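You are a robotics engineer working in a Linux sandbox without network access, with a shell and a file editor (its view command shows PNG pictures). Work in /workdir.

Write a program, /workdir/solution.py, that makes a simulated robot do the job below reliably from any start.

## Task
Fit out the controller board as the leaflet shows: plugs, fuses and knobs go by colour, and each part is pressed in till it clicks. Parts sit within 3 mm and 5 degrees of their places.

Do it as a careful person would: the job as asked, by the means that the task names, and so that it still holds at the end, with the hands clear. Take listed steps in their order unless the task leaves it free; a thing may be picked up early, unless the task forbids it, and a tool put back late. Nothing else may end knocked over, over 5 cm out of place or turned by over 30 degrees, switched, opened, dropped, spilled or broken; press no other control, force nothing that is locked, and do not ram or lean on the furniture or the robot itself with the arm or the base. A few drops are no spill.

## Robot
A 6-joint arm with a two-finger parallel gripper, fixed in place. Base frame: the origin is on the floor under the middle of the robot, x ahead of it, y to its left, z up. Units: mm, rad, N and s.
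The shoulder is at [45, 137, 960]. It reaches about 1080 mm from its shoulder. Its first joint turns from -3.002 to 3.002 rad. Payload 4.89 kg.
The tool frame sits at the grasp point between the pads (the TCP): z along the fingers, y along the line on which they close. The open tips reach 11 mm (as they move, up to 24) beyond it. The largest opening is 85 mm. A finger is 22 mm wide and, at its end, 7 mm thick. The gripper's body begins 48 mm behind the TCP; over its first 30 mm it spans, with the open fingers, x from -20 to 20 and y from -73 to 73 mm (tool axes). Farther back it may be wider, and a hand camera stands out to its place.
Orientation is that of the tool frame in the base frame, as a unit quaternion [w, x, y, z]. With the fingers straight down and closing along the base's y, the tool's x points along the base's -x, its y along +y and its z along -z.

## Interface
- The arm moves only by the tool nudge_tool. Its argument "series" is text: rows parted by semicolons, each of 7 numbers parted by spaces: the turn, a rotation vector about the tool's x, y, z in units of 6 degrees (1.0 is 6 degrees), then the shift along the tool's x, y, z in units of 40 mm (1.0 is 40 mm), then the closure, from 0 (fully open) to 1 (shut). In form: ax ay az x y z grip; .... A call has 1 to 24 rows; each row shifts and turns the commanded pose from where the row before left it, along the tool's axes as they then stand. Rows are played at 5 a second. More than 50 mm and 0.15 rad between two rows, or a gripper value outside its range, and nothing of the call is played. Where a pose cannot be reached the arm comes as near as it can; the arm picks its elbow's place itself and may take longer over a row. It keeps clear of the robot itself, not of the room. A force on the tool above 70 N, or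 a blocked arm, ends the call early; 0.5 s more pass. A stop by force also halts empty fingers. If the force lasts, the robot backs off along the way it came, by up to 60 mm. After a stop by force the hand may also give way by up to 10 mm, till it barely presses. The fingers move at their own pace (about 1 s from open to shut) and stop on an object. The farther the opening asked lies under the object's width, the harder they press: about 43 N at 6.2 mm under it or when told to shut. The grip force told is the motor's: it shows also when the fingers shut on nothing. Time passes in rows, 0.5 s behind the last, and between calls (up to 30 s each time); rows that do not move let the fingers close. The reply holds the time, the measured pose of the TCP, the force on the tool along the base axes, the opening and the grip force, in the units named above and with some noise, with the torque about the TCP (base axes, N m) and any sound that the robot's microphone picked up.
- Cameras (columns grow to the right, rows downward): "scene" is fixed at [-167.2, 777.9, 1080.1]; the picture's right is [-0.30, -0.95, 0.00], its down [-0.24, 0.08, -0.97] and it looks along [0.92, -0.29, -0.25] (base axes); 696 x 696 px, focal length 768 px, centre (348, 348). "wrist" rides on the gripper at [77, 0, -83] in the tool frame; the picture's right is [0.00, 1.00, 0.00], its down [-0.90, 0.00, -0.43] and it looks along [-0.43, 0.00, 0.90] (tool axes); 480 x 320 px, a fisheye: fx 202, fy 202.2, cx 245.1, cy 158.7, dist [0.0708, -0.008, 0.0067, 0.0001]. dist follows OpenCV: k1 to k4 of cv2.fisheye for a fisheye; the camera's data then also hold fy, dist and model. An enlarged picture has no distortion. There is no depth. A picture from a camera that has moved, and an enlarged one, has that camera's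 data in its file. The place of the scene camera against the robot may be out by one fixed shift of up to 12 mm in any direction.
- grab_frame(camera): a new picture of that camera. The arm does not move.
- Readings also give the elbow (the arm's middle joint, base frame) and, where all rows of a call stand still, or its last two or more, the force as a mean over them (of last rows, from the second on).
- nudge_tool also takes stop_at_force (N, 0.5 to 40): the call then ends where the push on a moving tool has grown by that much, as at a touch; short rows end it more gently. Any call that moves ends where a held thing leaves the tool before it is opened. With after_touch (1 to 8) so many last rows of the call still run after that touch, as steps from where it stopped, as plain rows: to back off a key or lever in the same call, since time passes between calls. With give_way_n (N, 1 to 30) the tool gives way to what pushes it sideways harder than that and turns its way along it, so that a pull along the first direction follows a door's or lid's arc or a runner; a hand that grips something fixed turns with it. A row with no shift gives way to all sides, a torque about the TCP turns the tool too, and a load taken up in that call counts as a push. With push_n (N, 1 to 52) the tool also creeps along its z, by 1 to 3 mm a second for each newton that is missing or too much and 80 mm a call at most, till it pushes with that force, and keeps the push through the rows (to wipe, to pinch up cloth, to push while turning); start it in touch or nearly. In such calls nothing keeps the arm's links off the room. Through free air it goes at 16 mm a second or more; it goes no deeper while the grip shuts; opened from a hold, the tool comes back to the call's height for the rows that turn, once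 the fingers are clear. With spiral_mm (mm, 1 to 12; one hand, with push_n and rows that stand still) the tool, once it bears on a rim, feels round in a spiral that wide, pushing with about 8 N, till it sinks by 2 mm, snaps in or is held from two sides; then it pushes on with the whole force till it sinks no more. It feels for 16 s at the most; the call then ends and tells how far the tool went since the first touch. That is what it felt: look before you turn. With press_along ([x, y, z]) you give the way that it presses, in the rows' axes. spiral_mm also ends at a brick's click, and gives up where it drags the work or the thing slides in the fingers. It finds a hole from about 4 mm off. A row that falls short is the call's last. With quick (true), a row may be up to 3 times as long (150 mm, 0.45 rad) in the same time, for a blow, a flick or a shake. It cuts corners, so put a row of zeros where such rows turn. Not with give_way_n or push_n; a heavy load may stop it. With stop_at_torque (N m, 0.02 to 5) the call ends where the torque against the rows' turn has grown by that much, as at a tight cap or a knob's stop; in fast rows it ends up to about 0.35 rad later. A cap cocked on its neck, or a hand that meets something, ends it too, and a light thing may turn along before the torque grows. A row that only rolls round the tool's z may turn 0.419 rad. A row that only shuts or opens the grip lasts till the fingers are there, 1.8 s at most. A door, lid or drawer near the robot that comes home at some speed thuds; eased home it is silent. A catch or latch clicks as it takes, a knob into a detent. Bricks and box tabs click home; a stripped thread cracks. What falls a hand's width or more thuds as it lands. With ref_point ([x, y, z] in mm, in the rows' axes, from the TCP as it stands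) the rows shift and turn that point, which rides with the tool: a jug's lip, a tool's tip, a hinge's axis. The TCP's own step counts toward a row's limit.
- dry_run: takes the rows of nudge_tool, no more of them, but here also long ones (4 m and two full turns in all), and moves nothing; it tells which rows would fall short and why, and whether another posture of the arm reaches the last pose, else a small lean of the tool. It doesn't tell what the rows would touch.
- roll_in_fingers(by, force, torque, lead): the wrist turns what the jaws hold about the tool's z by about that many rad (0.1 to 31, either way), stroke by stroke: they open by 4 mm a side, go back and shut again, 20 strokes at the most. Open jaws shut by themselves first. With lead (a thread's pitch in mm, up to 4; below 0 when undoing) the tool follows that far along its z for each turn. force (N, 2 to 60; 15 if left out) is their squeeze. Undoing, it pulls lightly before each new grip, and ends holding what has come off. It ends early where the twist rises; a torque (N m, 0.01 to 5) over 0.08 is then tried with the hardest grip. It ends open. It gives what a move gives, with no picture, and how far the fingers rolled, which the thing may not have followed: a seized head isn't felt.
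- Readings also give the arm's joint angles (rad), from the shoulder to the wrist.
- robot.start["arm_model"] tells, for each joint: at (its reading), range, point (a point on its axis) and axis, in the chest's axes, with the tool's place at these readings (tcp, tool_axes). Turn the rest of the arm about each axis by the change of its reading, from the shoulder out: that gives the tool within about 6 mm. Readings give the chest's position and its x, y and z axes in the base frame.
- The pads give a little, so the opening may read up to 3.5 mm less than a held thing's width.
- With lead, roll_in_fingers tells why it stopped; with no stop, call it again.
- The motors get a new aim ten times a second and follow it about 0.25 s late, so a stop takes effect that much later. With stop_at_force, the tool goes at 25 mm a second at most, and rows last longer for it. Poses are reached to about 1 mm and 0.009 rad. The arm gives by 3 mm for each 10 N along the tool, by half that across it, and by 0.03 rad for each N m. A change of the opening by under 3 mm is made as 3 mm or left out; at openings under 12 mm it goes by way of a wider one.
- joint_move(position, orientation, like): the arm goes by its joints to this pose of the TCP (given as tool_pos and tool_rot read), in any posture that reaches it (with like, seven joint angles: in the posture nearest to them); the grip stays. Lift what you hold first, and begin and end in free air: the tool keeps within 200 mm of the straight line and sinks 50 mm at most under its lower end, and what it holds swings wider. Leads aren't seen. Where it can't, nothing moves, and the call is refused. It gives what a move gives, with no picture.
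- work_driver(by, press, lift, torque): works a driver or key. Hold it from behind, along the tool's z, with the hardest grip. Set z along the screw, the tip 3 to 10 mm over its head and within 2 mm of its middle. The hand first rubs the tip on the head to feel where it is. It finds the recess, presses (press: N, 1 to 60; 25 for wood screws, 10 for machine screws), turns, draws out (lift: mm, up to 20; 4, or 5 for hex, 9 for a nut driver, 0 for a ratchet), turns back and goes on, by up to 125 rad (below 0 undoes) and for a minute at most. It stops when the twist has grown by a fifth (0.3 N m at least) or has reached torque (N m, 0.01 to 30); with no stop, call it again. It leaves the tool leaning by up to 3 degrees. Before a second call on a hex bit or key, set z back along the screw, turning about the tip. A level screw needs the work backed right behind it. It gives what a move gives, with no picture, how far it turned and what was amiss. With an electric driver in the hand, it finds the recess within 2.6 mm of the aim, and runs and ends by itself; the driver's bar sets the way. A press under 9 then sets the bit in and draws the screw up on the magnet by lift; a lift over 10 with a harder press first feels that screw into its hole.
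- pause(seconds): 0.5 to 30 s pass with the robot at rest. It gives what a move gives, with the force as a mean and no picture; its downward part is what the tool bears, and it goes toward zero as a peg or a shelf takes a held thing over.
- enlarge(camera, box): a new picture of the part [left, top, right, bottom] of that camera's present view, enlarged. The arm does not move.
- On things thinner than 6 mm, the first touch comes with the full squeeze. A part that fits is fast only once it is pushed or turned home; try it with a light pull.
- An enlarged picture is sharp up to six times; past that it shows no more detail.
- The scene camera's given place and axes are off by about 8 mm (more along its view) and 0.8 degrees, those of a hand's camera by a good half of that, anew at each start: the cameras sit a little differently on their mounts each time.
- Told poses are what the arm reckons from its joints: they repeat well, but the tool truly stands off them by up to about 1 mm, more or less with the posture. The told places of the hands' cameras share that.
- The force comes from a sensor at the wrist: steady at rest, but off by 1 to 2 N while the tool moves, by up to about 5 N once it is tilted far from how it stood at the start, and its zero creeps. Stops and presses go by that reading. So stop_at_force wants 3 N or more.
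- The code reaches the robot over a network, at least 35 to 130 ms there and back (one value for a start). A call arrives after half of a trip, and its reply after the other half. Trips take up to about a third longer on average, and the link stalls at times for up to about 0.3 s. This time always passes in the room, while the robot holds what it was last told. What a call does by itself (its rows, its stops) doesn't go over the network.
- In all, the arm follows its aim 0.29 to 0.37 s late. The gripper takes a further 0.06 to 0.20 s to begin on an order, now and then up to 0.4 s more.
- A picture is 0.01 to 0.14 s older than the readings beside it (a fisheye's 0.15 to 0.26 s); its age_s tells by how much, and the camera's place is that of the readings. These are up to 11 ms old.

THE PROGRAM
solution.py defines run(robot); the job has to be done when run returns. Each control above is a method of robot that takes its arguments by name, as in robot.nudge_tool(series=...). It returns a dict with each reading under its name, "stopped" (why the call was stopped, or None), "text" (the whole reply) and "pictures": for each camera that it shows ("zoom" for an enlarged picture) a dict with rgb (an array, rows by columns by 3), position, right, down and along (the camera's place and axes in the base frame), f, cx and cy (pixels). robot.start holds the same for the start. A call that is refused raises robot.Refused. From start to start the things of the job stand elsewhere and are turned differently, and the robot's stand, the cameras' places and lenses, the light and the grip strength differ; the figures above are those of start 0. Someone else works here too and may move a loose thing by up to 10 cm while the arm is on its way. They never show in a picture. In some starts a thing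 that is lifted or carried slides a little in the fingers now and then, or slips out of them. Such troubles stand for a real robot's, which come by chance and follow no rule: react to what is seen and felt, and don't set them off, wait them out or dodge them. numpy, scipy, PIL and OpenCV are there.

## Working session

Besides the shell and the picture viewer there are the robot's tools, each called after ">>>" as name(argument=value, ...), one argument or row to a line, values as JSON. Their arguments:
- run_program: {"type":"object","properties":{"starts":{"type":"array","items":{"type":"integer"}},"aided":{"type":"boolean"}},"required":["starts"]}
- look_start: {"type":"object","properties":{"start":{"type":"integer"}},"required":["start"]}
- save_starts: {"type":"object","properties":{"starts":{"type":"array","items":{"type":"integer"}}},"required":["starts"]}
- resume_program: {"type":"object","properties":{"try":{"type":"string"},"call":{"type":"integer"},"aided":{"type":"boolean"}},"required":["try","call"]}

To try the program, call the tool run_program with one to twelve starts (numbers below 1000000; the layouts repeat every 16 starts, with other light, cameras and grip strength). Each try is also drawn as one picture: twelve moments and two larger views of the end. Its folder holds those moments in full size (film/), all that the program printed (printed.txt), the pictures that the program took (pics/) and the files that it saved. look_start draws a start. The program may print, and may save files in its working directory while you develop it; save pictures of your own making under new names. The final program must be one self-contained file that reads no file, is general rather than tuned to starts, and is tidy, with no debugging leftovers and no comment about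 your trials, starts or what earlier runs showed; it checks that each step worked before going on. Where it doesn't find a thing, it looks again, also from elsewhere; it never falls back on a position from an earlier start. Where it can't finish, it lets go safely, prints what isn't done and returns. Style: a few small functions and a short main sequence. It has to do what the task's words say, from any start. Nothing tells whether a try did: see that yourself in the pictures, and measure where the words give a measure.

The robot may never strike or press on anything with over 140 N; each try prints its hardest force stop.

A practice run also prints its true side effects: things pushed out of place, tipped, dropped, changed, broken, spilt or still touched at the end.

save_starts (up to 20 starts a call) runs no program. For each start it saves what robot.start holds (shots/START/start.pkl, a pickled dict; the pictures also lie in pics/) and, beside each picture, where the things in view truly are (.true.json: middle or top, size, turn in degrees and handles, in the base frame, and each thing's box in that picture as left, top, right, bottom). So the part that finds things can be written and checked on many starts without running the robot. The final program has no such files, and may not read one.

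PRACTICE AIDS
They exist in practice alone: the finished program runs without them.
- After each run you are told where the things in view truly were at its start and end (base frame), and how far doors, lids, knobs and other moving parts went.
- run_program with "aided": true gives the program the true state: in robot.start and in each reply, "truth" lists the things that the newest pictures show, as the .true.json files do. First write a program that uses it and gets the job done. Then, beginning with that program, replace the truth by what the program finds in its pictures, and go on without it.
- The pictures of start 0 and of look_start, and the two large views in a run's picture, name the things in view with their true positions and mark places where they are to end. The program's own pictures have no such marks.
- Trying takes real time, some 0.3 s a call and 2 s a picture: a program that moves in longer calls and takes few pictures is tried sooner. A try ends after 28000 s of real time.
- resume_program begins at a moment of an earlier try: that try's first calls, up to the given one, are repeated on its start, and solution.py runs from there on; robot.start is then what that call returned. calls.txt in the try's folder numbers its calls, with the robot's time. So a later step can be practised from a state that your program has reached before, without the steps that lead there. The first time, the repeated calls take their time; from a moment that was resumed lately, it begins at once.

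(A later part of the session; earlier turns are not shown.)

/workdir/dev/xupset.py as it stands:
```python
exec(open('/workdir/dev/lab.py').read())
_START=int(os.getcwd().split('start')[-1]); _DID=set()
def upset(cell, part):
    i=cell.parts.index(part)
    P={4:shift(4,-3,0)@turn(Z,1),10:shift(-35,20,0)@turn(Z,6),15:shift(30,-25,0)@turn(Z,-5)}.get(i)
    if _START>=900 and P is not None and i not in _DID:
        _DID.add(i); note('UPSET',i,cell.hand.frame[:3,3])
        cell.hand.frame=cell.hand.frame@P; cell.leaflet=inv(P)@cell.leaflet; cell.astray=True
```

>>> run_program(
  starts=[262,268,269,270,271,256,257,258,259,260,261,263],
  aided=false,
)

```text
start 262: the program ran to its end; ended at 1441 s after 675 calls; force stops 0; side effects: none; picture: runs/027_start262/film.png
truly, at the start (base frame, mm): green terminal plug middle [452.0, 906.0, 757.0], turned 60.0 degrees; orange terminal plug middle [477.0, 863.0, 757.0], turned -143.0 degrees; blue terminal plug middle [488.0, 731.0, 768.0], turned -45.0 degrees; grey terminal plug middle [545.0, 735.0, 762.0], turned 120.0 degrees; white relay middle [306.0, 662.0, 761.0], turned 160.0 degrees; white relay middle [457.0, 667.0, 767.0], turned 116.0 degrees; white relay middle [345.0, 621.0, 758.0], turned -116.0 degrees; red fuse middle [380.0, 663.0, 767.0], turned -45.0 degrees; blue fuse middle [401.0, 598.0, 759.0], turned -164.0 degrees; yellow fuse middle [296.0, 749.0, 753.0], turned 8.0 degrees; plug-in transformer middle [744.0, 465.0, 773.0], turned 150.0 degrees; purple driver card middle [737.0, 347.0, 763.0], turned 150.0 degrees; purple driver card middle [814.0, 352.0, 763.0], turned 134.0 degrees; red knob middle [755.0, 296.0, 764.0], turned -48.0 degrees; white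 knob middle [621.0, 351.0, 760.0], turned -25.0 degrees; blue knob middle [701.0, 397.0, 764.0], turned -82.0 degrees
truly, at the end (base frame, mm): green terminal plug middle [563.0, 647.0, 784.0], turned 134.0 degrees; orange terminal plug middle [596.0, 615.0, 784.0], turned 135.0 degrees; blue terminal plug middle [631.0, 580.0, 784.0], turned -45.0 degrees; grey terminal plug middle [669.0, 541.0, 784.0], turned 135.0 degrees; white relay middle [551.0, 590.0, 787.0], turned 135.0 degrees; white relay middle [576.0, 564.0, 787.0], turned 136.0 degrees; white relay middle [525.0, 616.0, 787.0], turned 135.0 degrees; red fuse middle [486.0, 581.0, 783.0], turned 135.0 degrees; blue fuse middle [509.0, 559.0, 783.0], turned 135.0 degrees; yellow fuse middle [531.0, 537.0, 783.0], turned 135.0 degrees; plug-in transformer middle [604.0, 537.0, 787.0], turned 135.0 degrees; purple driver card middle [655.0, 513.0, 792.0], turned 135.0 degrees; purple driver card middle [629.0, 488.0, 792.0], turned 135.0 degrees; red knob middle [557.0, 508.0, 786.0], turned -47.0 degrees; white knob middle [582.0, 483.0, 786.0], turned -177.0 degrees; blue knob middle [607.0, 457.0, 786.0], turned -102.0 degrees
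All parts are fitted.

start 268: the program ran to its end; ended at 1104 s after 506 calls; force stops 0; side effects: none; picture: runs/027_start268/film.png
truly, at the start (base frame, mm): green terminal plug middle [477.0, 673.0, 763.0], turned 24.0 degrees; orange terminal plug middle [590.0, 696.0, 757.0], turned 29.0 degrees; blue terminal plug middle [559.0, 590.0, 768.0], turned -45.0 degrees; grey terminal plug middle [613.0, 616.0, 757.0], turned 2.0 degrees; white relay middle [416.0, 611.0, 766.0], turned 21.0 degrees; white relay middle [537.0, 489.0, 766.0], turned -100.0 degrees; white relay middle [446.0, 503.0, 764.0], turned -119.0 degrees; red fuse middle [487.0, 525.0, 759.0], turned 116.0 degrees; blue fuse middle [490.0, 483.0, 767.0], turned -45.0 degrees; yellow fuse middle [372.0, 561.0, 759.0], turned -29.0 degrees; plug-in transformer middle [777.0, 305.0, 770.0], turned -170.0 degrees; purple driver card middle [850.0, 306.0, 765.0], turned -121.0 degrees; purple driver card middle [597.0, 309.0, 760.0], turned 158.0 degrees; red knob middle [835.0, 169.0, 764.0], turned -155.0 degrees; white knob middle [793.0, 238.0, 764.0], turned -98.0 degrees; blue knob middle [751.0, 160.0, 762.0], turned 177.0 degrees
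truly, at the end (base frame, mm): green terminal plug middle [634.0, 506.0, 784.0], turned 136.0 degrees; orange terminal plug middle [666.0, 474.0, 784.0], turned 135.0 degrees; blue terminal plug middle [701.0, 439.0, 784.0], turned -45.0 degrees; grey terminal plug middle [740.0, 400.0, 784.0], turned 135.0 degrees; white relay middle [621.0, 449.0, 787.0], turned 134.0 degrees; white relay middle [647.0, 423.0, 787.0], turned 134.0 degrees; white relay middle [596.0, 474.0, 787.0], turned 135.0 degrees; red fuse middle [557.0, 440.0, 783.0], turned 135.0 degrees; blue fuse middle [579.0, 418.0, 783.0], turned -45.0 degrees; yellow fuse middle [602.0, 395.0, 783.0], turned 135.0 degrees; plug-in transformer middle [675.0, 396.0, 787.0], turned 135.0 degrees; purple driver card middle [726.0, 372.0, 792.0], turned 135.0 degrees; purple driver card middle [700.0, 346.0, 792.0], turned 135.0 degrees; red knob middle [627.0, 367.0, 786.0], turned 179.0 degrees; white knob middle [653.0, 341.0, 786.0], turned -138.0 degrees; blue knob middle [678.0, 316.0, 786.0], turned 150.0 degrees
All parts are fitted.

start 269: the program ran to its end; ended at 1199 s after 556 calls; force stops 0; side effects: none; picture: runs/027_start269/film.png
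truly, at the start (base frame, mm): green terminal plug middle [474.0, 700.0, 760.0], turned -53.0 degrees; orange terminal plug middle [573.0, 644.0, 760.0], turned 22.0 degrees; blue terminal plug middle [559.0, 590.0, 768.0], turned -45.0 degrees; grey terminal plug middle [613.0, 588.0, 763.0], turned -151.0 degrees; white relay middle [482.0, 582.0, 767.0], turned 111.0 degrees; white relay middle [492.0, 505.0, 764.0], turned -133.0 degrees; white relay middle [471.0, 452.0, 764.0], turned 145.0 degrees; red fuse middle [389.0, 505.0, 753.0], turned 75.0 degrees; blue fuse middle [511.0, 460.0, 759.0], turned 45.0 degrees; yellow fuse middle [368.0, 557.0, 759.0], turned 119.0 degrees; plug-in transformer middle [866.0, 173.0, 767.0], turned -139.0 degrees; purple driver card middle [834.0, 133.0, 761.0], turned -97.0 degrees; purple driver card middle [790.0, 328.0, 766.0], turned -149.0 degrees; red knob middle [798.0, 196.0, 764.0], turned -94.0 degrees; white knob middle [649.0, 253.0, 758.0], turned -103.0 degrees; blue knob middle [701.0, 196.0, 758.0], turned 107.0 degrees
truly, at the end (base frame, mm): green terminal plug middle [634.0, 506.0, 784.0], turned 135.0 degrees; orange terminal plug middle [666.0, 473.0, 784.0], turned 135.0 degrees; blue terminal plug middle [702.0, 438.0, 784.0], turned -45.0 degrees; grey terminal plug middle [740.0, 400.0, 784.0], turned 135.0 degrees; white relay middle [647.0, 423.0, 787.0], turned 136.0 degrees; white relay middle [622.0, 448.0, 787.0], turned 135.0 degrees; white relay middle [596.0, 474.0, 787.0], turned 135.0 degrees; red fuse middle [557.0, 440.0, 783.0], turned 135.0 degrees; blue fuse middle [579.0, 417.0, 783.0], turned 135.0 degrees; yellow fuse middle [602.0, 395.0, 783.0], turned 135.0 degrees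; plug-in transformer middle [675.0, 396.0, 787.0], turned -45.0 degrees; purple driver card middle [700.0, 346.0, 792.0], turned -45.0 degrees; purple driver card middle [726.0, 372.0, 792.0], turned 135.0 degrees; red knob middle [627.0, 367.0, 786.0], turned -70.0 degrees; white knob middle [653.0, 341.0, 786.0], turned -152.0 degrees; blue knob middle [678.0, 316.0, 786.0], turned -41.0 degrees
blue knob: stopped in row 9: the held thing left the tool; the commanded pose is now the measured one
All parts are fitted.

start 270: the program ran to its end; ended at 1801 s after 845 calls; force stops 0; side effects: none; picture: runs/027_start270/film.png
truly, at the start (base frame, mm): green terminal plug middle [455.0, 817.0, 763.0], turned -140.0 degrees; orange terminal plug middle [457.0, 762.0, 768.0], turned -45.0 degrees; blue terminal plug middle [488.0, 731.0, 768.0], turned -45.0 degrees; grey terminal plug middle [519.0, 700.0, 768.0], turned -45.0 degrees; white relay middle [294.0, 707.0, 764.0], turned 147.0 degrees; white relay middle [418.0, 757.0, 766.0], turned -26.0 degrees; white relay middle [529.0, 436.0, 758.0], turned 42.0 degrees; red fuse middle [374.0, 638.0, 759.0], turned 9.0 degrees; blue fuse middle [422.0, 544.0, 753.0], turned -45.0 degrees; yellow fuse middle [370.0, 688.0, 759.0], turned 62.0 degrees; plug-in transformer middle [877.0, 368.0, 765.0], turned 104.0 degrees; purple driver card middle [806.0, 336.0, 763.0], turned 39.0 degrees; purple driver card middle [749.0, 275.0, 763.0], turned -159.0 degrees; red knob middle [703.0, 290.0, 764.0], turned 53.0 degrees; white knob middle [636.0, 387.0, 764.0], turned -48.0 degrees; blue knob middle [618.0, 346.0, 758.0], turned -101.0 degrees
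truly, at the end (base frame, mm): green terminal plug middle [563.0, 648.0, 784.0], turned 136.0 degrees; orange terminal plug middle [596.0, 616.0, 784.0], turned -45.0 degrees; blue terminal plug middle [631.0, 580.0, 784.0], turned 135.0 degrees; grey terminal plug middle [669.0, 542.0, 784.0], turned -45.0 degrees; white relay middle [551.0, 591.0, 787.0], turned 134.0 degrees; white relay middle [577.0, 565.0, 787.0], turned 135.0 degrees; white relay middle [526.0, 616.0, 787.0], turned 135.0 degrees; red fuse middle [486.0, 582.0, 783.0], turned 134.0 degrees; blue fuse middle [509.0, 559.0, 783.0], turned 135.0 degrees; yellow fuse middle [532.0, 537.0, 783.0], turned 135.0 degrees; plug-in transformer middle [604.0, 538.0, 787.0], turned 135.0 degrees; purple driver card middle [655.0, 514.0, 792.0], turned 135.0 degrees; purple driver card middle [630.0, 488.0, 792.0], turned 135.0 degrees; red knob middle [557.0, 509.0, 786.0], turned 40.0 degrees; white knob middle [582.0, 483.0, 786.0], turned -56.0 degrees; blue knob middle [608.0, 458.0, 786.0], turned -155.0 degrees
green plug: stopped in row 24: the held thing left the tool; the commanded pose is now the measured one
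green plug: stopped in row 22: the held thing left the tool; the commanded pose is now the measured one
copper transformer: stopped in row 7: the held thing left the tool; the commanded pose is now the measured one
All parts are fitted.

start 271: the program ran to its end; ended at 1250 s after 561 calls; force stops 0; side effects: none; picture: runs/027_start271/film.png
truly, at the start (base frame, mm): green terminal plug middle [534.0, 747.0, 761.0], turned 100.0 degrees; orange terminal plug middle [569.0, 701.0, 763.0], turned 9.0 degrees; blue terminal plug middle [622.0, 718.0, 757.0], turned -129.0 degrees; grey terminal plug middle [590.0, 629.0, 768.0], turned -45.0 degrees; white relay middle [338.0, 631.0, 758.0], turned 5.0 degrees; white relay middle [401.0, 705.0, 761.0], turned -3.0 degrees; white relay middle [487.0, 616.0, 767.0], turned -12.0 degrees; red fuse middle [432.0, 585.0, 759.0], turned -65.0 degrees; blue fuse middle [468.0, 540.0, 759.0], turned 107.0 degrees; yellow fuse middle [397.0, 652.0, 759.0], turned -57.0 degrees; plug-in transformer middle [907.0, 298.0, 770.0], turned -86.0 degrees; purple driver card middle [859.0, 213.0, 757.0], turned 3.0 degrees; purple driver card middle [592.0, 384.0, 761.0], turned -74.0 degrees; red knob middle [779.0, 239.0, 764.0], turned 150.0 degrees; white knob middle [725.0, 296.0, 764.0], turned 104.0 degrees; blue knob middle [767.0, 286.0, 764.0], turned -45.0 degrees
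truly, at the end (base frame, mm): green terminal plug middle [634.0, 577.0, 784.0], turned 135.0 degrees; orange terminal plug middle [667.0, 544.0, 784.0], turned 135.0 degrees; blue terminal plug middle [702.0, 509.0, 784.0], turned 135.0 degrees; grey terminal plug middle [740.0, 471.0, 784.0], turned -45.0 degrees; white relay middle [597.0, 545.0, 787.0], turned 135.0 degrees; white relay middle [623.0, 519.0, 788.0], turned 135.0 degrees; white relay middle [648.0, 494.0, 787.0], turned 135.0 degrees; red fuse middle [557.0, 511.0, 783.0], turned 136.0 degrees; blue fuse middle [580.0, 488.0, 783.0], turned 135.0 degrees; yellow fuse middle [602.0, 466.0, 783.0], turned 136.0 degrees; plug-in transformer middle [675.0, 467.0, 787.0], turned -45.0 degrees; purple driver card middle [726.0, 442.0, 792.0], turned 135.0 degrees; purple driver card middle [701.0, 417.0, 792.0], turned 135.0 degrees; red knob middle [628.0, 438.0, 786.0], turned 137.0 degrees; white knob middle [653.0, 412.0, 786.0], turned 88.0 degrees; blue knob middle [679.0, 387.0, 786.0], turned -47.0 degrees
All parts are fitted.

start 256: the program ran to its end; ended at 1647 s after 751 calls; force stops 0; side effects: none; picture: runs/027_start256/film.png
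truly, at the start (base frame, mm): green terminal plug middle [547.0, 813.0, 758.0], turned 94.0 degrees; orange terminal plug middle [562.0, 752.0, 763.0], turned -29.0 degrees; blue terminal plug middle [641.0, 721.0, 758.0], turned -62.0 degrees; grey terminal plug middle [625.0, 665.0, 768.0], turned -45.0 degrees; white relay middle [457.0, 608.0, 764.0], turned 94.0 degrees; white relay middle [505.0, 645.0, 764.0], turned 175.0 degrees; white relay middle [692.0, 678.0, 758.0], turned -96.0 degrees; red fuse middle [478.0, 566.0, 753.0], turned -141.0 degrees; blue fuse middle [504.0, 559.0, 759.0], turned 27.0 degrees; yellow fuse middle [360.0, 672.0, 753.0], turned 120.0 degrees; plug-in transformer middle [642.0, 392.0, 765.0], turned 66.0 degrees; purple driver card middle [817.0, 405.0, 763.0], turned 48.0 degrees; purple driver card middle [886.0, 278.0, 763.0], turned 94.0 degrees; red knob middle [846.0, 247.0, 764.0], turned -31.0 degrees; white knob middle [756.0, 355.0, 764.0], turned -45.0 degrees; blue knob middle [794.0, 242.0, 758.0], turned 23.0 degrees
truly, at the end (base frame, mm): green terminal plug middle [669.0, 613.0, 784.0], turned 135.0 degrees; orange terminal plug middle [702.0, 580.0, 784.0], turned 135.0 degrees; blue terminal plug middle [737.0, 545.0, 784.0], turned 135.0 degrees; grey terminal plug middle [775.0, 506.0, 784.0], turned -45.0 degrees; white relay middle [631.0, 581.0, 787.0], turned 135.0 degrees; white relay middle [682.0, 530.0, 787.0], turned 135.0 degrees; white relay middle [657.0, 555.0, 787.0], turned 135.0 degrees; red fuse middle [592.0, 547.0, 783.0], turned 136.0 degrees; blue fuse middle [615.0, 524.0, 783.0], turned 135.0 degrees; yellow fuse middle [637.0, 501.0, 783.0], turned 135.0 degrees; plug-in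 transformer middle [710.0, 502.0, 787.0], turned 135.0 degrees; purple driver card middle [735.0, 453.0, 792.0], turned 135.0 degrees; purple driver card middle [761.0, 478.0, 792.0], turned 135.0 degrees; red knob middle [663.0, 473.0, 786.0], turned -85.0 degrees; white knob middle [688.0, 448.0, 786.0], turned -78.0 degrees; blue knob middle [713.0, 422.0, 786.0], turned -47.0 degrees
purple card: stopped in row 12: the held thing left the tool; the commanded pose is now the measured one
All parts are fitted.

start 257: the program ran to its end; ended at 1566 s after 712 calls; force stops 0; side effects: none; picture: runs/027_start257/film.png
truly, at the start (base frame, mm): green terminal plug middle [534.0, 797.0, 763.0], turned 47.0 degrees; orange terminal plug middle [528.0, 762.0, 768.0], turned -45.0 degrees; blue terminal plug middle [559.0, 731.0, 768.0], turned -45.0 degrees; grey terminal plug middle [617.0, 748.0, 757.0], turned -51.0 degrees; white relay middle [457.0, 718.0, 767.0], turned -54.0 degrees; white relay middle [353.0, 680.0, 758.0], turned 126.0 degrees; white relay middle [399.0, 731.0, 764.0], turned -68.0 degrees; red fuse middle [435.0, 600.0, 753.0], turned -165.0 degrees; blue fuse middle [485.0, 607.0, 759.0], turned 42.0 degrees; yellow fuse middle [408.0, 657.0, 759.0], turned -153.0 degrees; plug-in transformer middle [940.0, 374.0, 767.0], turned 11.0 degrees; purple driver card middle [747.0, 438.0, 763.0], turned 97.0 degrees; purple driver card middle [757.0, 275.0, 759.0], turned 93.0 degrees; red knob middle [838.0, 310.0, 764.0], turned -69.0 degrees; white knob middle [706.0, 376.0, 764.0], turned -169.0 degrees; blue knob middle [781.0, 352.0, 764.0], turned -55.0 degrees
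truly, at the end (base frame, mm): green terminal plug middle [634.0, 647.0, 784.0], turned 135.0 degrees; orange terminal plug middle [666.0, 615.0, 784.0], turned -45.0 degrees; blue terminal plug middle [702.0, 580.0, 784.0], turned -45.0 degrees; grey terminal plug middle [740.0, 542.0, 784.0], turned 135.0 degrees; white relay middle [622.0, 590.0, 787.0], turned 135.0 degrees; white relay middle [596.0, 616.0, 787.0], turned 134.0 degrees; white relay middle [647.0, 565.0, 787.0], turned 135.0 degrees; red fuse middle [557.0, 582.0, 783.0], turned 136.0 degrees; blue fuse middle [579.0, 559.0, 783.0], turned 135.0 degrees; yellow fuse middle [602.0, 536.0, 783.0], turned 135.0 degrees; plug-in transformer middle [675.0, 537.0, 787.0], turned -45.0 degrees; purple driver card middle [701.0, 488.0, 792.0], turned 135.0 degrees; purple driver card middle [726.0, 513.0, 792.0], turned 136.0 degrees; red knob middle [627.0, 508.0, 786.0], turned -133.0 degrees; white knob middle [653.0, 483.0, 786.0], turned 140.0 degrees; blue knob middle [678.0, 457.0, 786.0], turned -104.0 degrees
grey plug: the part has moved
blue fuse: stopped in row 15: the held thing left the tool; the commanded pose is now the measured one
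All parts are fitted.

start 258: the program ran to its end; ended at 1345 s after 614 calls; force stops 0; side effects: none; picture: runs/027_start258/film.png
truly, at the start (base frame, mm): green terminal plug middle [478.0, 767.0, 757.0], turned -78.0 degrees; orange terminal plug middle [494.0, 643.0, 762.0], turned 83.0 degrees; blue terminal plug middle [536.0, 672.0, 757.0], turned -71.0 degrees; grey terminal plug middle [519.0, 559.0, 768.0], turned -45.0 degrees; white relay middle [469.0, 568.0, 764.0], turned -122.0 degrees; white relay middle [333.0, 489.0, 758.0], turned 66.0 degrees; white relay middle [366.0, 675.0, 758.0], turned 0.0 degrees; red fuse middle [380.0, 522.0, 767.0], turned -45.0 degrees; blue fuse middle [412.0, 530.0, 759.0], turned 20.0 degrees; yellow fuse middle [313.0, 570.0, 759.0], turned 123.0 degrees; plug-in transformer middle [711.0, 309.0, 772.0], turned -49.0 degrees; purple driver card middle [681.0, 172.0, 763.0], turned 30.0 degrees; purple driver card middle [607.0, 229.0, 760.0], turned -138.0 degrees; red knob middle [751.0, 212.0, 764.0], turned -72.0 degrees; white knob middle [658.0, 255.0, 764.0], turned -45.0 degrees; blue knob middle [632.0, 188.0, 760.0], turned -34.0 degrees
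truly, at the end (base frame, mm): green terminal plug middle [563.0, 506.0, 784.0], turned 135.0 degrees; orange terminal plug middle [596.0, 473.0, 784.0], turned 135.0 degrees; blue terminal plug middle [631.0, 438.0, 784.0], turned 135.0 degrees; grey terminal plug middle [669.0, 400.0, 784.0], turned -45.0 degrees; white relay middle [551.0, 449.0, 787.0], turned 136.0 degrees; white relay middle [576.0, 423.0, 787.0], turned 135.0 degrees; white relay middle [525.0, 474.0, 787.0], turned 135.0 degrees; red fuse middle [486.0, 440.0, 783.0], turned 135.0 degrees; blue fuse middle [509.0, 417.0, 783.0], turned 135.0 degrees; yellow fuse middle [531.0, 394.0, 783.0], turned 136.0 degrees; plug-in transformer middle [604.0, 396.0, 787.0], turned -45.0 degrees; purple driver card middle [655.0, 372.0, 792.0], turned 135.0 degrees; purple driver card middle [630.0, 346.0, 792.0], turned -45.0 degrees; red knob middle [557.0, 367.0, 786.0], turned -81.0 degrees; white knob middle [582.0, 341.0, 786.0], turned -69.0 degrees; blue knob middle [607.0, 316.0, 786.0], turned -145.0 degrees
All parts are fitted.

start 259: the program ran to its end; ended at 1804 s after 807 calls; force stops 0; side effects: none; picture: runs/027_start259/film.png
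truly, at the start (base frame, mm): green terminal plug middle [567.0, 652.0, 768.0], turned -45.0 degrees; orange terminal plug middle [598.0, 621.0, 768.0], turned -45.0 degrees; blue terminal plug middle [643.0, 625.0, 763.0], turned -128.0 degrees; grey terminal plug middle [660.0, 559.0, 768.0], turned -45.0 degrees; white relay middle [550.0, 443.0, 764.0], turned 172.0 degrees; white relay middle [529.0, 666.0, 764.0], turned -126.0 degrees; white relay middle [499.0, 501.0, 764.0], turned 37.0 degrees; red fuse middle [572.0, 536.0, 762.0], turned -27.0 degrees; blue fuse middle [557.0, 506.0, 759.0], turned -79.0 degrees; yellow fuse middle [508.0, 584.0, 759.0], turned -119.0 degrees; plug-in transformer middle [842.0, 272.0, 770.0], turned -32.0 degrees; purple driver card middle [906.0, 214.0, 764.0], turned -166.0 degrees; purple driver card middle [764.0, 243.0, 763.0], turned 89.0 degrees; red knob middle [869.0, 146.0, 764.0], turned 79.0 degrees; white knob middle [782.0, 192.0, 758.0], turned -90.0 degrees; blue knob middle [834.0, 182.0, 764.0], turned 9.0 degrees
truly, at the end (base frame, mm): green terminal plug middle [705.0, 506.0, 784.0], turned -45.0 degrees; orange terminal plug middle [737.0, 474.0, 784.0], turned -45.0 degrees; blue terminal plug middle [773.0, 438.0, 784.0], turned 135.0 degrees; grey terminal plug middle [811.0, 400.0, 784.0], turned -45.0 degrees; white relay middle [667.0, 474.0, 787.0], turned 135.0 degrees; white relay middle [718.0, 423.0, 787.0], turned 136.0 degrees; white relay middle [693.0, 449.0, 788.0], turned 136.0 degrees; red fuse middle [628.0, 440.0, 783.0], turned 137.0 degrees; blue fuse middle [651.0, 418.0, 783.0], turned 135.0 degrees; yellow fuse middle [673.0, 395.0, 783.0], turned -44.0 degrees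; plug-in transformer middle [746.0, 396.0, 787.0], turned -45.0 degrees; purple driver card middle [771.0, 346.0, 792.0], turned 135.0 degrees; purple driver card middle [797.0, 372.0, 792.0], turned 135.0 degrees; red knob middle [698.0, 367.0, 786.0], turned 77.0 degrees; white knob middle [724.0, 341.0, 786.0], turned -146.0 degrees; blue knob middle [749.0, 316.0, 786.0], turned 14.0 degrees
copper transformer: stopped in row 8: the held thing left the tool; the commanded pose is now the measured one
copper transformer: the part does not go in
yellow fuse: the grip missed
All parts are fitted.

start 260: the program ran to its end; ended at 1450 s after 657 calls; force stops 0; side effects: none; picture: runs/027_start260/film.png
truly, at the start (base frame, mm): green terminal plug middle [489.0, 742.0, 757.0], turned 1.0 degrees; orange terminal plug middle [450.0, 678.0, 763.0], turned -126.0 degrees; blue terminal plug middle [453.0, 625.0, 768.0], turned -45.0 degrees; grey terminal plug middle [528.0, 676.0, 757.0], turned -150.0 degrees; white relay middle [333.0, 628.0, 767.0], turned -21.0 degrees; white relay middle [281.0, 584.0, 764.0], turned 130.0 degrees; white relay middle [398.0, 649.0, 764.0], turned -160.0 degrees; red fuse middle [365.0, 561.0, 759.0], turned 147.0 degrees; blue fuse middle [384.0, 518.0, 767.0], turned -45.0 degrees; yellow fuse middle [306.0, 596.0, 767.0], turned -45.0 degrees; plug-in transformer middle [651.0, 342.0, 770.0], turned -19.0 degrees; purple driver card middle [802.0, 277.0, 763.0], turned 136.0 degrees; purple driver card middle [447.0, 369.0, 757.0], turned 174.0 degrees; red knob middle [650.0, 202.0, 764.0], turned 39.0 degrees; white knob middle [609.0, 275.0, 764.0], turned 38.0 degrees; blue knob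 middle [660.0, 273.0, 764.0], turned 100.0 degrees
truly, at the end (base frame, mm): green terminal plug middle [528.0, 541.0, 784.0], turned 135.0 degrees; orange terminal plug middle [560.0, 509.0, 784.0], turned 135.0 degrees; blue terminal plug middle [596.0, 473.0, 784.0], turned -45.0 degrees; grey terminal plug middle [634.0, 435.0, 784.0], turned 135.0 degrees; white relay middle [541.0, 458.0, 787.0], turned 135.0 degrees; white relay middle [515.0, 484.0, 787.0], turned -45.0 degrees; white relay middle [490.0, 510.0, 787.0], turned -45.0 degrees; red fuse middle [451.0, 475.0, 783.0], turned 135.0 degrees; blue fuse middle [473.0, 453.0, 783.0], turned -45.0 degrees; yellow fuse middle [496.0, 430.0, 783.0], turned 135.0 degrees; plug-in transformer middle [569.0, 431.0, 787.0], turned -45.0 degrees; purple driver card middle [594.0, 381.0, 792.0], turned 135.0 degrees; purple driver card middle [620.0, 407.0, 792.0], turned 134.0 degrees; red knob middle [521.0, 402.0, 786.0], turned -29.0 degrees; white knob middle [547.0, 377.0, 786.0], turned 10.0 degrees; blue knob middle [572.0, 351.0, 786.0], turned 87.0 degrees
All parts are fitted.

start 261: the program ran to its end; ended at 1479 s after 654 calls; force stops 0; side effects: none; picture: runs/027_start261/film.png
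truly, at the start (base frame, mm): green terminal plug middle [489.0, 793.0, 757.0], turned 162.0 degrees; orange terminal plug middle [607.0, 768.0, 757.0], turned -67.0 degrees; blue terminal plug middle [558.0, 661.0, 768.0], turned -45.0 degrees; grey terminal plug middle [608.0, 677.0, 761.0], turned 147.0 degrees; white relay middle [488.0, 649.0, 767.0], turned 18.0 degrees; white relay middle [569.0, 401.0, 761.0], turned 87.0 degrees; white relay middle [478.0, 691.0, 766.0], turned 152.0 degrees; red fuse middle [441.0, 616.0, 759.0], turned 102.0 degrees; blue fuse middle [467.0, 568.0, 759.0], turned 56.0 degrees; yellow fuse middle [350.0, 640.0, 757.0], turned -153.0 degrees; plug-in transformer middle [801.0, 182.0, 767.0], turned -44.0 degrees; purple driver card middle [884.0, 245.0, 761.0], turned 4.0 degrees; purple driver card middle [816.0, 431.0, 765.0], turned -128.0 degrees; red knob middle [838.0, 270.0, 764.0], turned 163.0 degrees; white knob middle [776.0, 292.0, 764.0], turned 66.0 degrees; blue knob middle [750.0, 221.0, 760.0], turned -30.0 degrees
truly, at the end (base frame, mm): green terminal plug middle [634.0, 577.0, 784.0], turned 136.0 degrees; orange terminal plug middle [667.0, 545.0, 784.0], turned 136.0 degrees; blue terminal plug middle [702.0, 509.0, 784.0], turned -45.0 degrees; grey terminal plug middle [740.0, 471.0, 784.0], turned 135.0 degrees; white relay middle [648.0, 495.0, 787.0], turned 135.0 degrees; white relay middle [596.0, 545.0, 787.0], turned 135.0 degrees; white relay middle [622.0, 520.0, 787.0], turned 135.0 degrees; red fuse middle [557.0, 511.0, 783.0], turned 135.0 degrees; blue fuse middle [580.0, 489.0, 783.0], turned 135.0 degrees; yellow fuse middle [602.0, 466.0, 783.0], turned 136.0 degrees;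 plug-in transformer middle [675.0, 467.0, 787.0], turned -45.0 degrees; purple driver card middle [701.0, 417.0, 792.0], turned 135.0 degrees; purple driver card middle [726.0, 443.0, 792.0], turned 135.0 degrees; red knob middle [628.0, 438.0, 786.0], turned 160.0 degrees; white knob middle [653.0, 413.0, 786.0], turned 82.0 degrees; blue knob middle [679.0, 387.0, 786.0], turned -154.0 degrees
All parts are fitted.

start 263: the program ran to its end; ended at 1237 s after 578 calls; force stops 0; side effects: none; picture: runs/027_start263/film.png
truly, at the start (base frame, mm): green terminal plug middle [537.0, 673.0, 763.0], turned -33.0 degrees; orange terminal plug middle [598.0, 621.0, 768.0], turned -45.0 degrees; blue terminal plug middle [678.0, 619.0, 757.0], turned -102.0 degrees; grey terminal plug middle [660.0, 559.0, 768.0], turned -45.0 degrees; white relay middle [608.0, 372.0, 762.0], turned 114.0 degrees; white relay middle [570.0, 527.0, 767.0], turned -152.0 degrees; white relay middle [730.0, 573.0, 758.0], turned -24.0 degrees; red fuse middle [527.0, 467.0, 759.0], turned 177.0 degrees; blue fuse middle [560.0, 411.0, 753.0], turned 125.0 degrees; yellow fuse middle [423.0, 590.0, 753.0], turned 52.0 degrees; plug-in transformer middle [919.0, 324.0, 772.0], turned 39.0 degrees; purple driver card middle [963.0, 206.0, 763.0], turned 33.0 degrees; purple driver card middle [1014.0, 229.0, 760.0], turned -28.0 degrees; red knob middle [898.0, 155.0, 764.0], turned -81.0 degrees; white knob middle [751.0, 221.0, 758.0], turned 34.0 degrees; blue knob middle [869.0, 241.0, 764.0], turned -140.0 degrees
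truly, at the end (base frame, mm): green terminal plug middle [705.0, 506.0, 784.0], turned 135.0 degrees; orange terminal plug middle [737.0, 473.0, 784.0], turned -45.0 degrees; blue terminal plug middle [772.0, 438.0, 784.0], turned 135.0 degrees; grey terminal plug middle [811.0, 400.0, 784.0], turned -45.0 degrees; white relay middle [718.0, 423.0, 787.0], turned 136.0 degrees; white relay middle [667.0, 474.0, 787.0], turned 135.0 degrees; white relay middle [692.0, 449.0, 787.0], turned 135.0 degrees; red fuse middle [627.0, 441.0, 783.0], turned 135.0 degrees; blue fuse middle [650.0, 418.0, 783.0], turned 135.0 degrees; yellow fuse middle [673.0, 395.0, 783.0], turned 135.0 degrees; plug-in transformer middle [745.0, 396.0, 787.0], turned -45.0 degrees; purple driver card middle [796.0, 372.0, 792.0], turned 135.0 degrees; purple driver card middle [771.0, 346.0, 792.0], turned 135.0 degrees; red knob middle [698.0, 367.0, 786.0], turned -67.0 degrees; white knob middle [724.0, 341.0, 786.0], turned -32.0 degrees; blue knob middle [749.0, 316.0, 786.0], turned -119.0 degrees
All parts are fitted.
```

```bash
cd /workdir/runs; grep -h "height white relay" */log.txt | sed -E 's/.*\[(.*)\](.*)/\1 \2/' | awk '{print $3, $6}' | sort -n | awk '{a[NR]=$0} END{print NR; for(i=1;i<=NR;i++) if(i<4||i>NR-14||i%20==0) print a[i]}'; grep -n "pop" */log.txt | cut -c1-60,200-330 | head -40; cat /workdir/dev/xproud.py | head -40; ls 027_start271 027_start271/film; ls 027_start271/pics | wc -l
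```

```text
89
-0.46 
-0.45 
-0.44 
-0.28 
-0.21 
-0.11 787.0
0.02 787.0
0.02 787.0
0.03 
0.04 
0.04 
0.05 
0.06 
0.07 
0.08 787.0
0.11 
0.12 
0.14 
0.29 
0.4 787.0
023_start900/log.txt:799:1591.9       . 16  [-87.36 -82.53 1
023_start900/log.txt:814:1634.0       . 16  [-34.34  53.34 1
023_start900/log.txt:817:1638.3       . 17  [-93.14 -89.86 1
024_start228/log.txt:624:1135.2       . 9  [-87.64 -66.22  5
024_start229/log.txt:663:1257.4       . 9  [-56.16 -69.3   5
024_start230/log.txt:571:1058.1       . 6  [81.36 24.46 95.9
024_start230/log.txt:916:1694.1       . 3  [-24.5  -45.93  7
024_start231/log.txt:480: 904.6       . 9  [ 80.24 -32.01  6
026_start253/log.txt:418: 759.0       . 17  [156.88 -33.15  
exec(open('/workdir/dev/xupset.py').read())
_PULLED=set()
def unseat(cell):
    part=cell.move.part; i=cell.parts.index(part)
    if (i+_START)%2==0 and i not in _PULLED:
        _PULLED.add(i); note('PULL',part.name)
        cell.hand.follow([],rest=2); cell.hand.go(raised(cell.hand.pose,[3.5,4.5,6][(i//2+_START//2)%3]),stride=1)
027_start271:
calls.txt
film
film.png
pics
printed.txt
solution.py

027_start271/film:
00_0s.png
01_40s.png
02_73s.png
03_135s.png
04_196s.png
05_280s.png
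06_442s.png
07_609s.png
08_796s.png
09_938s.png
10_1105s.png
11_1250s.png
296
```

```bash
cd /workdir/runs; for r in 025_start23[2-6] 026_start24[4-7]; do echo $r; grep -A12 -E "touch" $r/log.txt | grep -B12 "height white relay" | grep -E "touch|heard|stop_at|pressed" | cut -c1-190 | head -9; done 2>/dev/null | head -70
```

```text
025_start232
 476.1 touch [ 0.07 -0.36  8.82]
 479.9       . 18 {'stop_at_force': 28} [-12.03 -10.26  64.34] F [1.2  1.77 1.7 ] w 22.0 stopped in row 16: the force on the tool changed by as much as was ask {'heard': 'snap'}
 482.9       . 14 {'stop_at_force': 31} [-11.96  -9.91  63.24] F [0.85 2.54 0.8 ] w 22.0 stopped in row 12: the force on the tool changed by as much as was ask 
 482.9 pressed [-0.    0.13 -1.08] 1
 581.9 touch [-0.16  0.02  9.27]
 585.8       . 18 {'stop_at_force': 28} [-48.   -18.25  60.24] F [ 0.63 -3.32  2.5 ] w 22.0 stopped in row 17: the force on the tool changed by as much as was ask {'heard': 'snap'}
 589.3       . 14 {'stop_at_force': 31} [-47.86 -17.69  54.84] F [-1.7  -3.25 27.7 ] w 22.0  
 589.3 pressed [ 0.13  0.44 -5.73] 1
025_start233
 695.9 touch [0.26 0.01 6.55]
 699.8       . 16 {'stop_at_force': 28} [-11.95 -11.75  63.38] F [-2.05 -6.01 26.5 ] w 22.0  {'heard': 'snap'}
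 699.8 pressed [-0.16 -0.56 -0.75] 1
 808.3 touch [ 0.42 -0.4   6.58]
 812.0       . 16 {'stop_at_force': 28} [-48.03   5.96  60.58] F [-1.63 -2.05  3.  ] w 16.7 stopped in row 16: the force on the tool changed by as much as was ask {'heard': 'snap'}
 815.1       . 14 {'stop_at_force': 31} [-48.1    6.17  60.58] F [-1.77 -2.05  3.5 ] w 16.7 stopped in row 12: the force on the tool changed by as much as was ask 
 815.1 pressed [-0.    0.17 -0.72] 1
 913.1 touch [0.23 0.19 8.41]
 917.2       . 17 {'stop_at_force': 28} [-84.03   5.89  60.88] F [-0.71 -3.11  1.7 ] w 16.7 stopped in row 17: the force on the tool changed by as much as was ask {'heard': 'snap'}
025_start234
 591.9 touch [ 0.19 -0.37  6.14]
 595.8       . 16 {'stop_at_force': 28} [-11.63 -12.51  62.07] F [ 1.7  -4.95 25.4 ] w 22.0  {'heard': 'snap'}
 595.8 pressed [ 0.05 -0.51 -1.06] 1
 693.8 touch [0.35 0.01 6.78]
 697.7       . 16 {'stop_at_force': 28} [-47.64 -17.    60.47] F [-0.35 -3.04 25.4 ] w 22.0  {'heard': 'snap'}
 697.7 pressed [ 0.06 -0.41 -1.32] 1
 795.6 touch [ 0.64 -0.01  8.4 ]
 799.5       . 17 {'stop_at_force': 28} [-83.76   5.87  58.87] F [-1.63 -2.33  1.8 ] w 16.7 stopped in row 16: the force on the tool changed by as much as was ask {'heard': 'snap'}
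 802.5       . 14 {'stop_at_force': 31} [-83.76   6.01  58.77] F [-1.06 -2.47  2.2 ] w 16.7 stopped in row 12: the force on the tool changed by as much as was ask 
025_start235
 559.0 touch [-0.16 -0.24  8.72]
 563.4       . 18 {'stop_at_force': 28} [-11.35 -13.06  62.92] F [-1.91 -3.61 25.6 ] w 22.1  {'heard': 'snap'}
 563.4 pressed [-0.02 -1.09 -0.88] 1
 661.2 touch [0.41 0.21 9.23]
 665.3       . 18 {'stop_at_force': 28} [-47.72 -16.71  61.02] F [ 0.14 -1.84  1.8 ] w 22.1 stopped in row 17: the force on the tool changed by as much as was ask {'heard': 'snap'}
 668.8       . 14 {'stop_at_force': 31} [-47.79 -16.78  57.12] F [-0.99 -3.68 30.9 ] w 22.1  
 668.8 pressed [-0.08 -0.71 -4.67] 1
 764.1 touch [ 0.31 -0.23  7.24]
 768.0       . 17 {'stop_at_force': 28} [-83.47 -15.84  61.42] F [ 0.78 -3.32  2.9 ] w 22.1 stopped in row 17: the force on the tool changed by as much as was ask {'heard': 'snap'}
025_start236
 477.7 touch [ 0.23 -0.3   6.47]
 481.6       . 16 {'stop_at_force': 28} [-12.62 -19.09  57.74] F [-3.96 -1.83 27.6 ] w 22.0  {'heard': 'snap'}
 481.6 pressed [ 0.09 -1.01 -0.93] 1
 537.5 touch [-0.26 -0.08  7.95]
 541.1       . 17 {'stop_at_force': 28} [-48.29 -19.65  56.74] F [-3.75  1.63  2.7 ] w 22.0 stopped in row 15: the force on the tool changed by as much as was ask {'heard': 'snap'}
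 544.0       . 14 {'stop_at_force': 31} [-48.36 -20.    54.34] F [-3.04  2.06 -0.1 ] w 22.0 stopped in row 12: the force on the tool changed by as much as was ask 
 544.0 pressed [ 0.03 -0.64 -2.05] 1
 595.9 touch [-0.47 -0.62  8.88]
 599.8       . 18 {'stop_at_force': 28} [-84.33 -17.68  60.14] F [-3.04  1.07  3.1 ] w 22.0 stopped in row 17: the force on the tool changed by as much as was ask {'heard': 'snap'}
026_start244
 505.2 touch [ 0.24 -0.58  6.82]
 508.9       . 16 {'stop_at_force': 28} [-12.15 -21.17  57.07] F [-0.07  0.49  0.6 ] w 22.0 stopped in row 15: the force on the tool changed by as much as was ask {'heard': 'snap'}
 511.7       . 14 {'stop_at_force': 31} [-12.07 -21.8   56.37] F [-0.28  0.57  3.3 ] w 22.0 stopped in row 11: the force on the tool changed by as much as was ask 
 511.7 pressed [-0.04 -1.85 -1.48] 1
 604.8 touch [-0.24  0.02  6.95]
 608.3       . 16 {'stop_at_force': 28} [-48.02  30.88  60.17] F [-0.64  0.07  1.4 ] w 22.0 stopped in row 14: the force on the tool changed by as much as was ask {'heard': 'snap'}
 611.0       . 14 {'stop_at_force': 31} [-48.16  30.88  60.07] F [ 0.21 -0.07  3.8 ] w 22.0 stopped in row 11: the force on the tool changed by as much as was ask 
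 611.0 pressed [-0.1   0.45 -0.35] 1
 709.6 touch [-0.1  -0.25  9.28]
026_start245
 688.6 touch [0.18 0.14 7.01]
 692.6       . 17 {'stop_at_force': 28} [-12.51 -16.15  62.12] F [-0.92 -0.78  4.7 ] w 22.1 stopped in row 17: the force on the tool changed by as much as was ask {'heard': 'snap'}
 695.8       . 14 {'stop_at_force': 31} [-12.44 -16.5   60.32] F [ 1.27 -3.25  4.2 ] w 22.1 stopped in row 13: the force on the tool changed by as much as was ask 
 695.8 pressed [ 0.11 -1.06 -2.29] 1
 793.5 touch [ 0.58 -0.24  6.69]
 797.4       . 16 {'stop_at_force': 28} [-48.25 -16.86  61.12] F [-0.28 -6.65 27.4 ] w 22.1  {'heard': 'snap'}
 797.4 pressed [ 0.51 -0.45 -1.21] 1
 891.9 touch [0.3  0.25 8.44]
 895.8       . 17 {'stop_at_force': 28} [-83.8    5.6   61.12] F [-0.42 -0.42  2.5 ] w 16.8 stopped in row 17: the force on the tool changed by as much as was ask {'heard': 'snap'}
026_start246
```

```bash
cd /workdir/runs; sed -n 405,430p 026_start253/log.txt | cut -c1-260; grep -h -B3 -A12 "PULL" 024_start2*/log.txt | grep -E "PULL|pop|height [a-z]|top " | cut -c1-60,150-260 | head -90
```

```text
 738.6       . 24  [ 51.56  26.27 111.66] F [ 0.85 -2.12  0.7 ] w 84.8  
 738.6 inspect purple card [ 80. -12.  43.] 926 0.64 [ 0.42  1.03 44.    3.13  0.   -0.  ]
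 738.6       keep 52 inspect
 738.6 move purple card (0.42, False, 42, array([156., -23.,  14.]), [59, 30], 0.5)
 742.2       . 1  [ 51.56  26.27 111.66] F [ 0.92 -2.33  0.8 ] w 48.8  
 747.1       . 21  [ 80.79 -30.21  86.96] F [4.31 0.07 4.2 ] w 48.8  
 747.1 before 0.8 [-0.18 -0.06  0.46]
 747.1       keep 53 before
 749.2       . 6 {'stop_at_force': 6} [ 80.79 -30.35  70.96] F [4.24 0.28 4.1 ] w 48.8  
 751.4       . 7 {'stop_at_force': 5} [ 80.09 -29.65  59.26] F [4.95 0.   3.5 ] w 48.8  
 753.4       . 1  [ 80.23 -29.79  59.46] F [4.67 0.29 3.4 ] w 41.9  
 753.4 gripped 41.9 [-0.23  0.02  0.15  0.   -0.    0.  ]
 754.8       . 3  [ 78.81 -29.65  74.36] F [ 2.54  2.41 -7.5 ] w 41.9  
 759.0       . 17  [156.88 -33.15  59.56] F [-0.21 -1.49 -1.1 ] w 41.9  {'heard': 'pop'}
 761.7       . 10 {'stop_at_force': 4} [156.46 -32.58  37.06] F [-0.35 -1.06 -0.8 ] w 41.9  
 763.8       . 8 {'stop_at_force': 3} [155.4  -32.93  31.06] F [-0.71 -0.99 -0.4 ] w 41.9 stopped in row 7: the force on the tool changed by as much as was aske 
 765.0       . 1  [155.4  -32.93  31.06] F [-1.06 -0.92 -0.7 ] w 46.8  
 766.5       . 4  [155.61 -32.86  60.86] F [-0.42 -1.41 -1.5 ] w 46.8  
 767.9       . 3  [155.54 -32.79  94.16] F [ 0.07 -1.48 -1.4 ] w 46.8  
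 767.9 clear 69.99667083957608
 769.5       . 1  [155.47 -32.72  94.16] F [ 0.28 -1.41 -1.5 ] w 84.8  
 772.5       . 11  [129.44 -24.25  88.96] F [ 1.13 -1.7   1.1 ] w 84.8  
 775.8       . 12  [192.59 -23.87  83.96] F [-0.21  0.78 -0.2 ] w 84.8  
 781.4       . 26  [182.68 -14.96  86.66] F [-0.64 -0.64 -1.6 ] w 84.8  
 782.6       . 26  [182.68 -14.96  86.76] F [-0.71 -0.71 -1.3 ] w 84.8  
 782.6 inspect purple card [156. -42.  12.] 1763 0.69 [ 0.22  0.11 45.41  0.01  3.14  0.01]
 219.3 PULL green plug
 231.1 height green plug 0.77 [0.07 1.07 0.38] true z 784.0
 358.0 PULL blue plug
 369.1 height blue plug 0.78 [-0.27 -0.34  1.81] true z 785.
 524.2 PULL copper transformer
 537.7 height copper transformer 0.85 [-0.07 -0.28  0.32] tr
 682.2 PULL white relay
 693.8 height white relay 0.88 [-0.01 -0.19 -0.11] true z 78
 878.3 PULL purple card
 891.2 height purple card 0.82 [ 0.05 -0.04 -0.22] true z 79
1131.7 PULL red fuse
1135.2       . 9  [-87.64 -66.22  58.7 ] F [0.42 0.28 1.8 ] 
1142.7 height red fuse 0.34 [0.37 0.67 4.28] true z 778.0
1350.1 PULL yellow fuse
1362.1 height yellow fuse 0.93 [0.29 0.26 1.24] true z 784.0
1490.6 PULL white knob
1502.2 height white knob 0.64 [-0.06 -0.71  1.01] true z 786
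 278.6 PULL orange plug
 289.7 height orange plug 0.73 [ 0.19 -0.53  0.58] true z 78
 437.1 PULL grey plug
 451.2 height grey plug 0.68 [ 0.17 -0.35  0.37] true z 784.
 644.7 PULL white relay
 659.0 height white relay 0.89 [-0.08 -0.2  -0.2 ] true z 78
 851.5 PULL white relay
 864.6 height white relay 0.88 [-0.05 -0.23 -0.03] true z 78
1027.9 PULL purple card
1041.8 height purple card 0.88 [-0.08 -0.27  0.32] true z 79
1253.7 PULL blue fuse
1257.4       . 9  [-56.16 -69.3   54.92] F [-1.27 -2.12  2.9
1266.8 height blue fuse 0.28 [-0.19 -0.11  1.96] true z 778.
1512.3 PULL red knob
1524.4 height red knob 0.78 [ 0.06 -0.08  0.18] true z 786.0
1623.2 PULL blue knob
1636.4 height blue knob 0.74 [ 0.05 -0.02  0.21] true z 786.
 218.3 PULL green plug
 229.6 height green plug 0.8 [-0.11  0.3   0.4 ] true z 784.
 389.2 PULL blue plug
 401.5 height blue plug 0.88 [0.2  0.22 2.19] true z 785.0
 587.1 PULL copper transformer
 598.1 height copper transformer 0.65 [ 0.15  0.17 -0.04] tr
 811.6 PULL white relay
 824.6 height white relay 0.91 [ 0.12 -0.13  0.02] true z 78
1016.2 PULL purple card
1029.6 height purple card 0.71 [-0.11 -0.25  2.95] true z 79
1444.5 PULL red fuse
1455.2 height red fuse 0.84 [0.25 0.19 0.3 ] true z 783.0
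1654.2 PULL yellow fuse
1665.1 height yellow fuse 0.85 [0.22 0.74 1.95] true z 785.0
1819.8 PULL white knob
1832.8 height white knob 0.66 [ 0.3   0.37 -0.07] true z 786
 231.2 PULL orange plug
 242.5 height orange plug 0.84 [ 0.11 -0.    0.55] true z 78
 354.7 PULL grey plug
 366.6 height grey plug 0.92 [0.38 0.48 1.57] true z 785.0
 571.5 PULL white relay
 585.5 height white relay 0.93 [-0.13 -0.4  -0.05] true z 78
 684.9 PULL white relay
 696.6 height white relay 0.94 [ 0.05 -0.05 -0.27] true z 78
 900.9 PULL purple card
 904.6       . 9  [ 80.24 -32.01  60.33] F [-1.91 -2.34 -2.5
 912.4 height purple card 0.27 [-0.6  -0.74  3.91] true z 79
1114.2 PULL blue fuse
1127.7 height blue fuse 0.84 [-0.33 -0.1   1.82] true z 784.
1316.9 PULL red knob
1329.2 height red knob 0.8 [0.09 0.01 0.06] true z 786.0
1429.8 PULL blue knob
1442.5 height blue knob 0.79 [-0.07 -0.71  0.81] true z 786.
```

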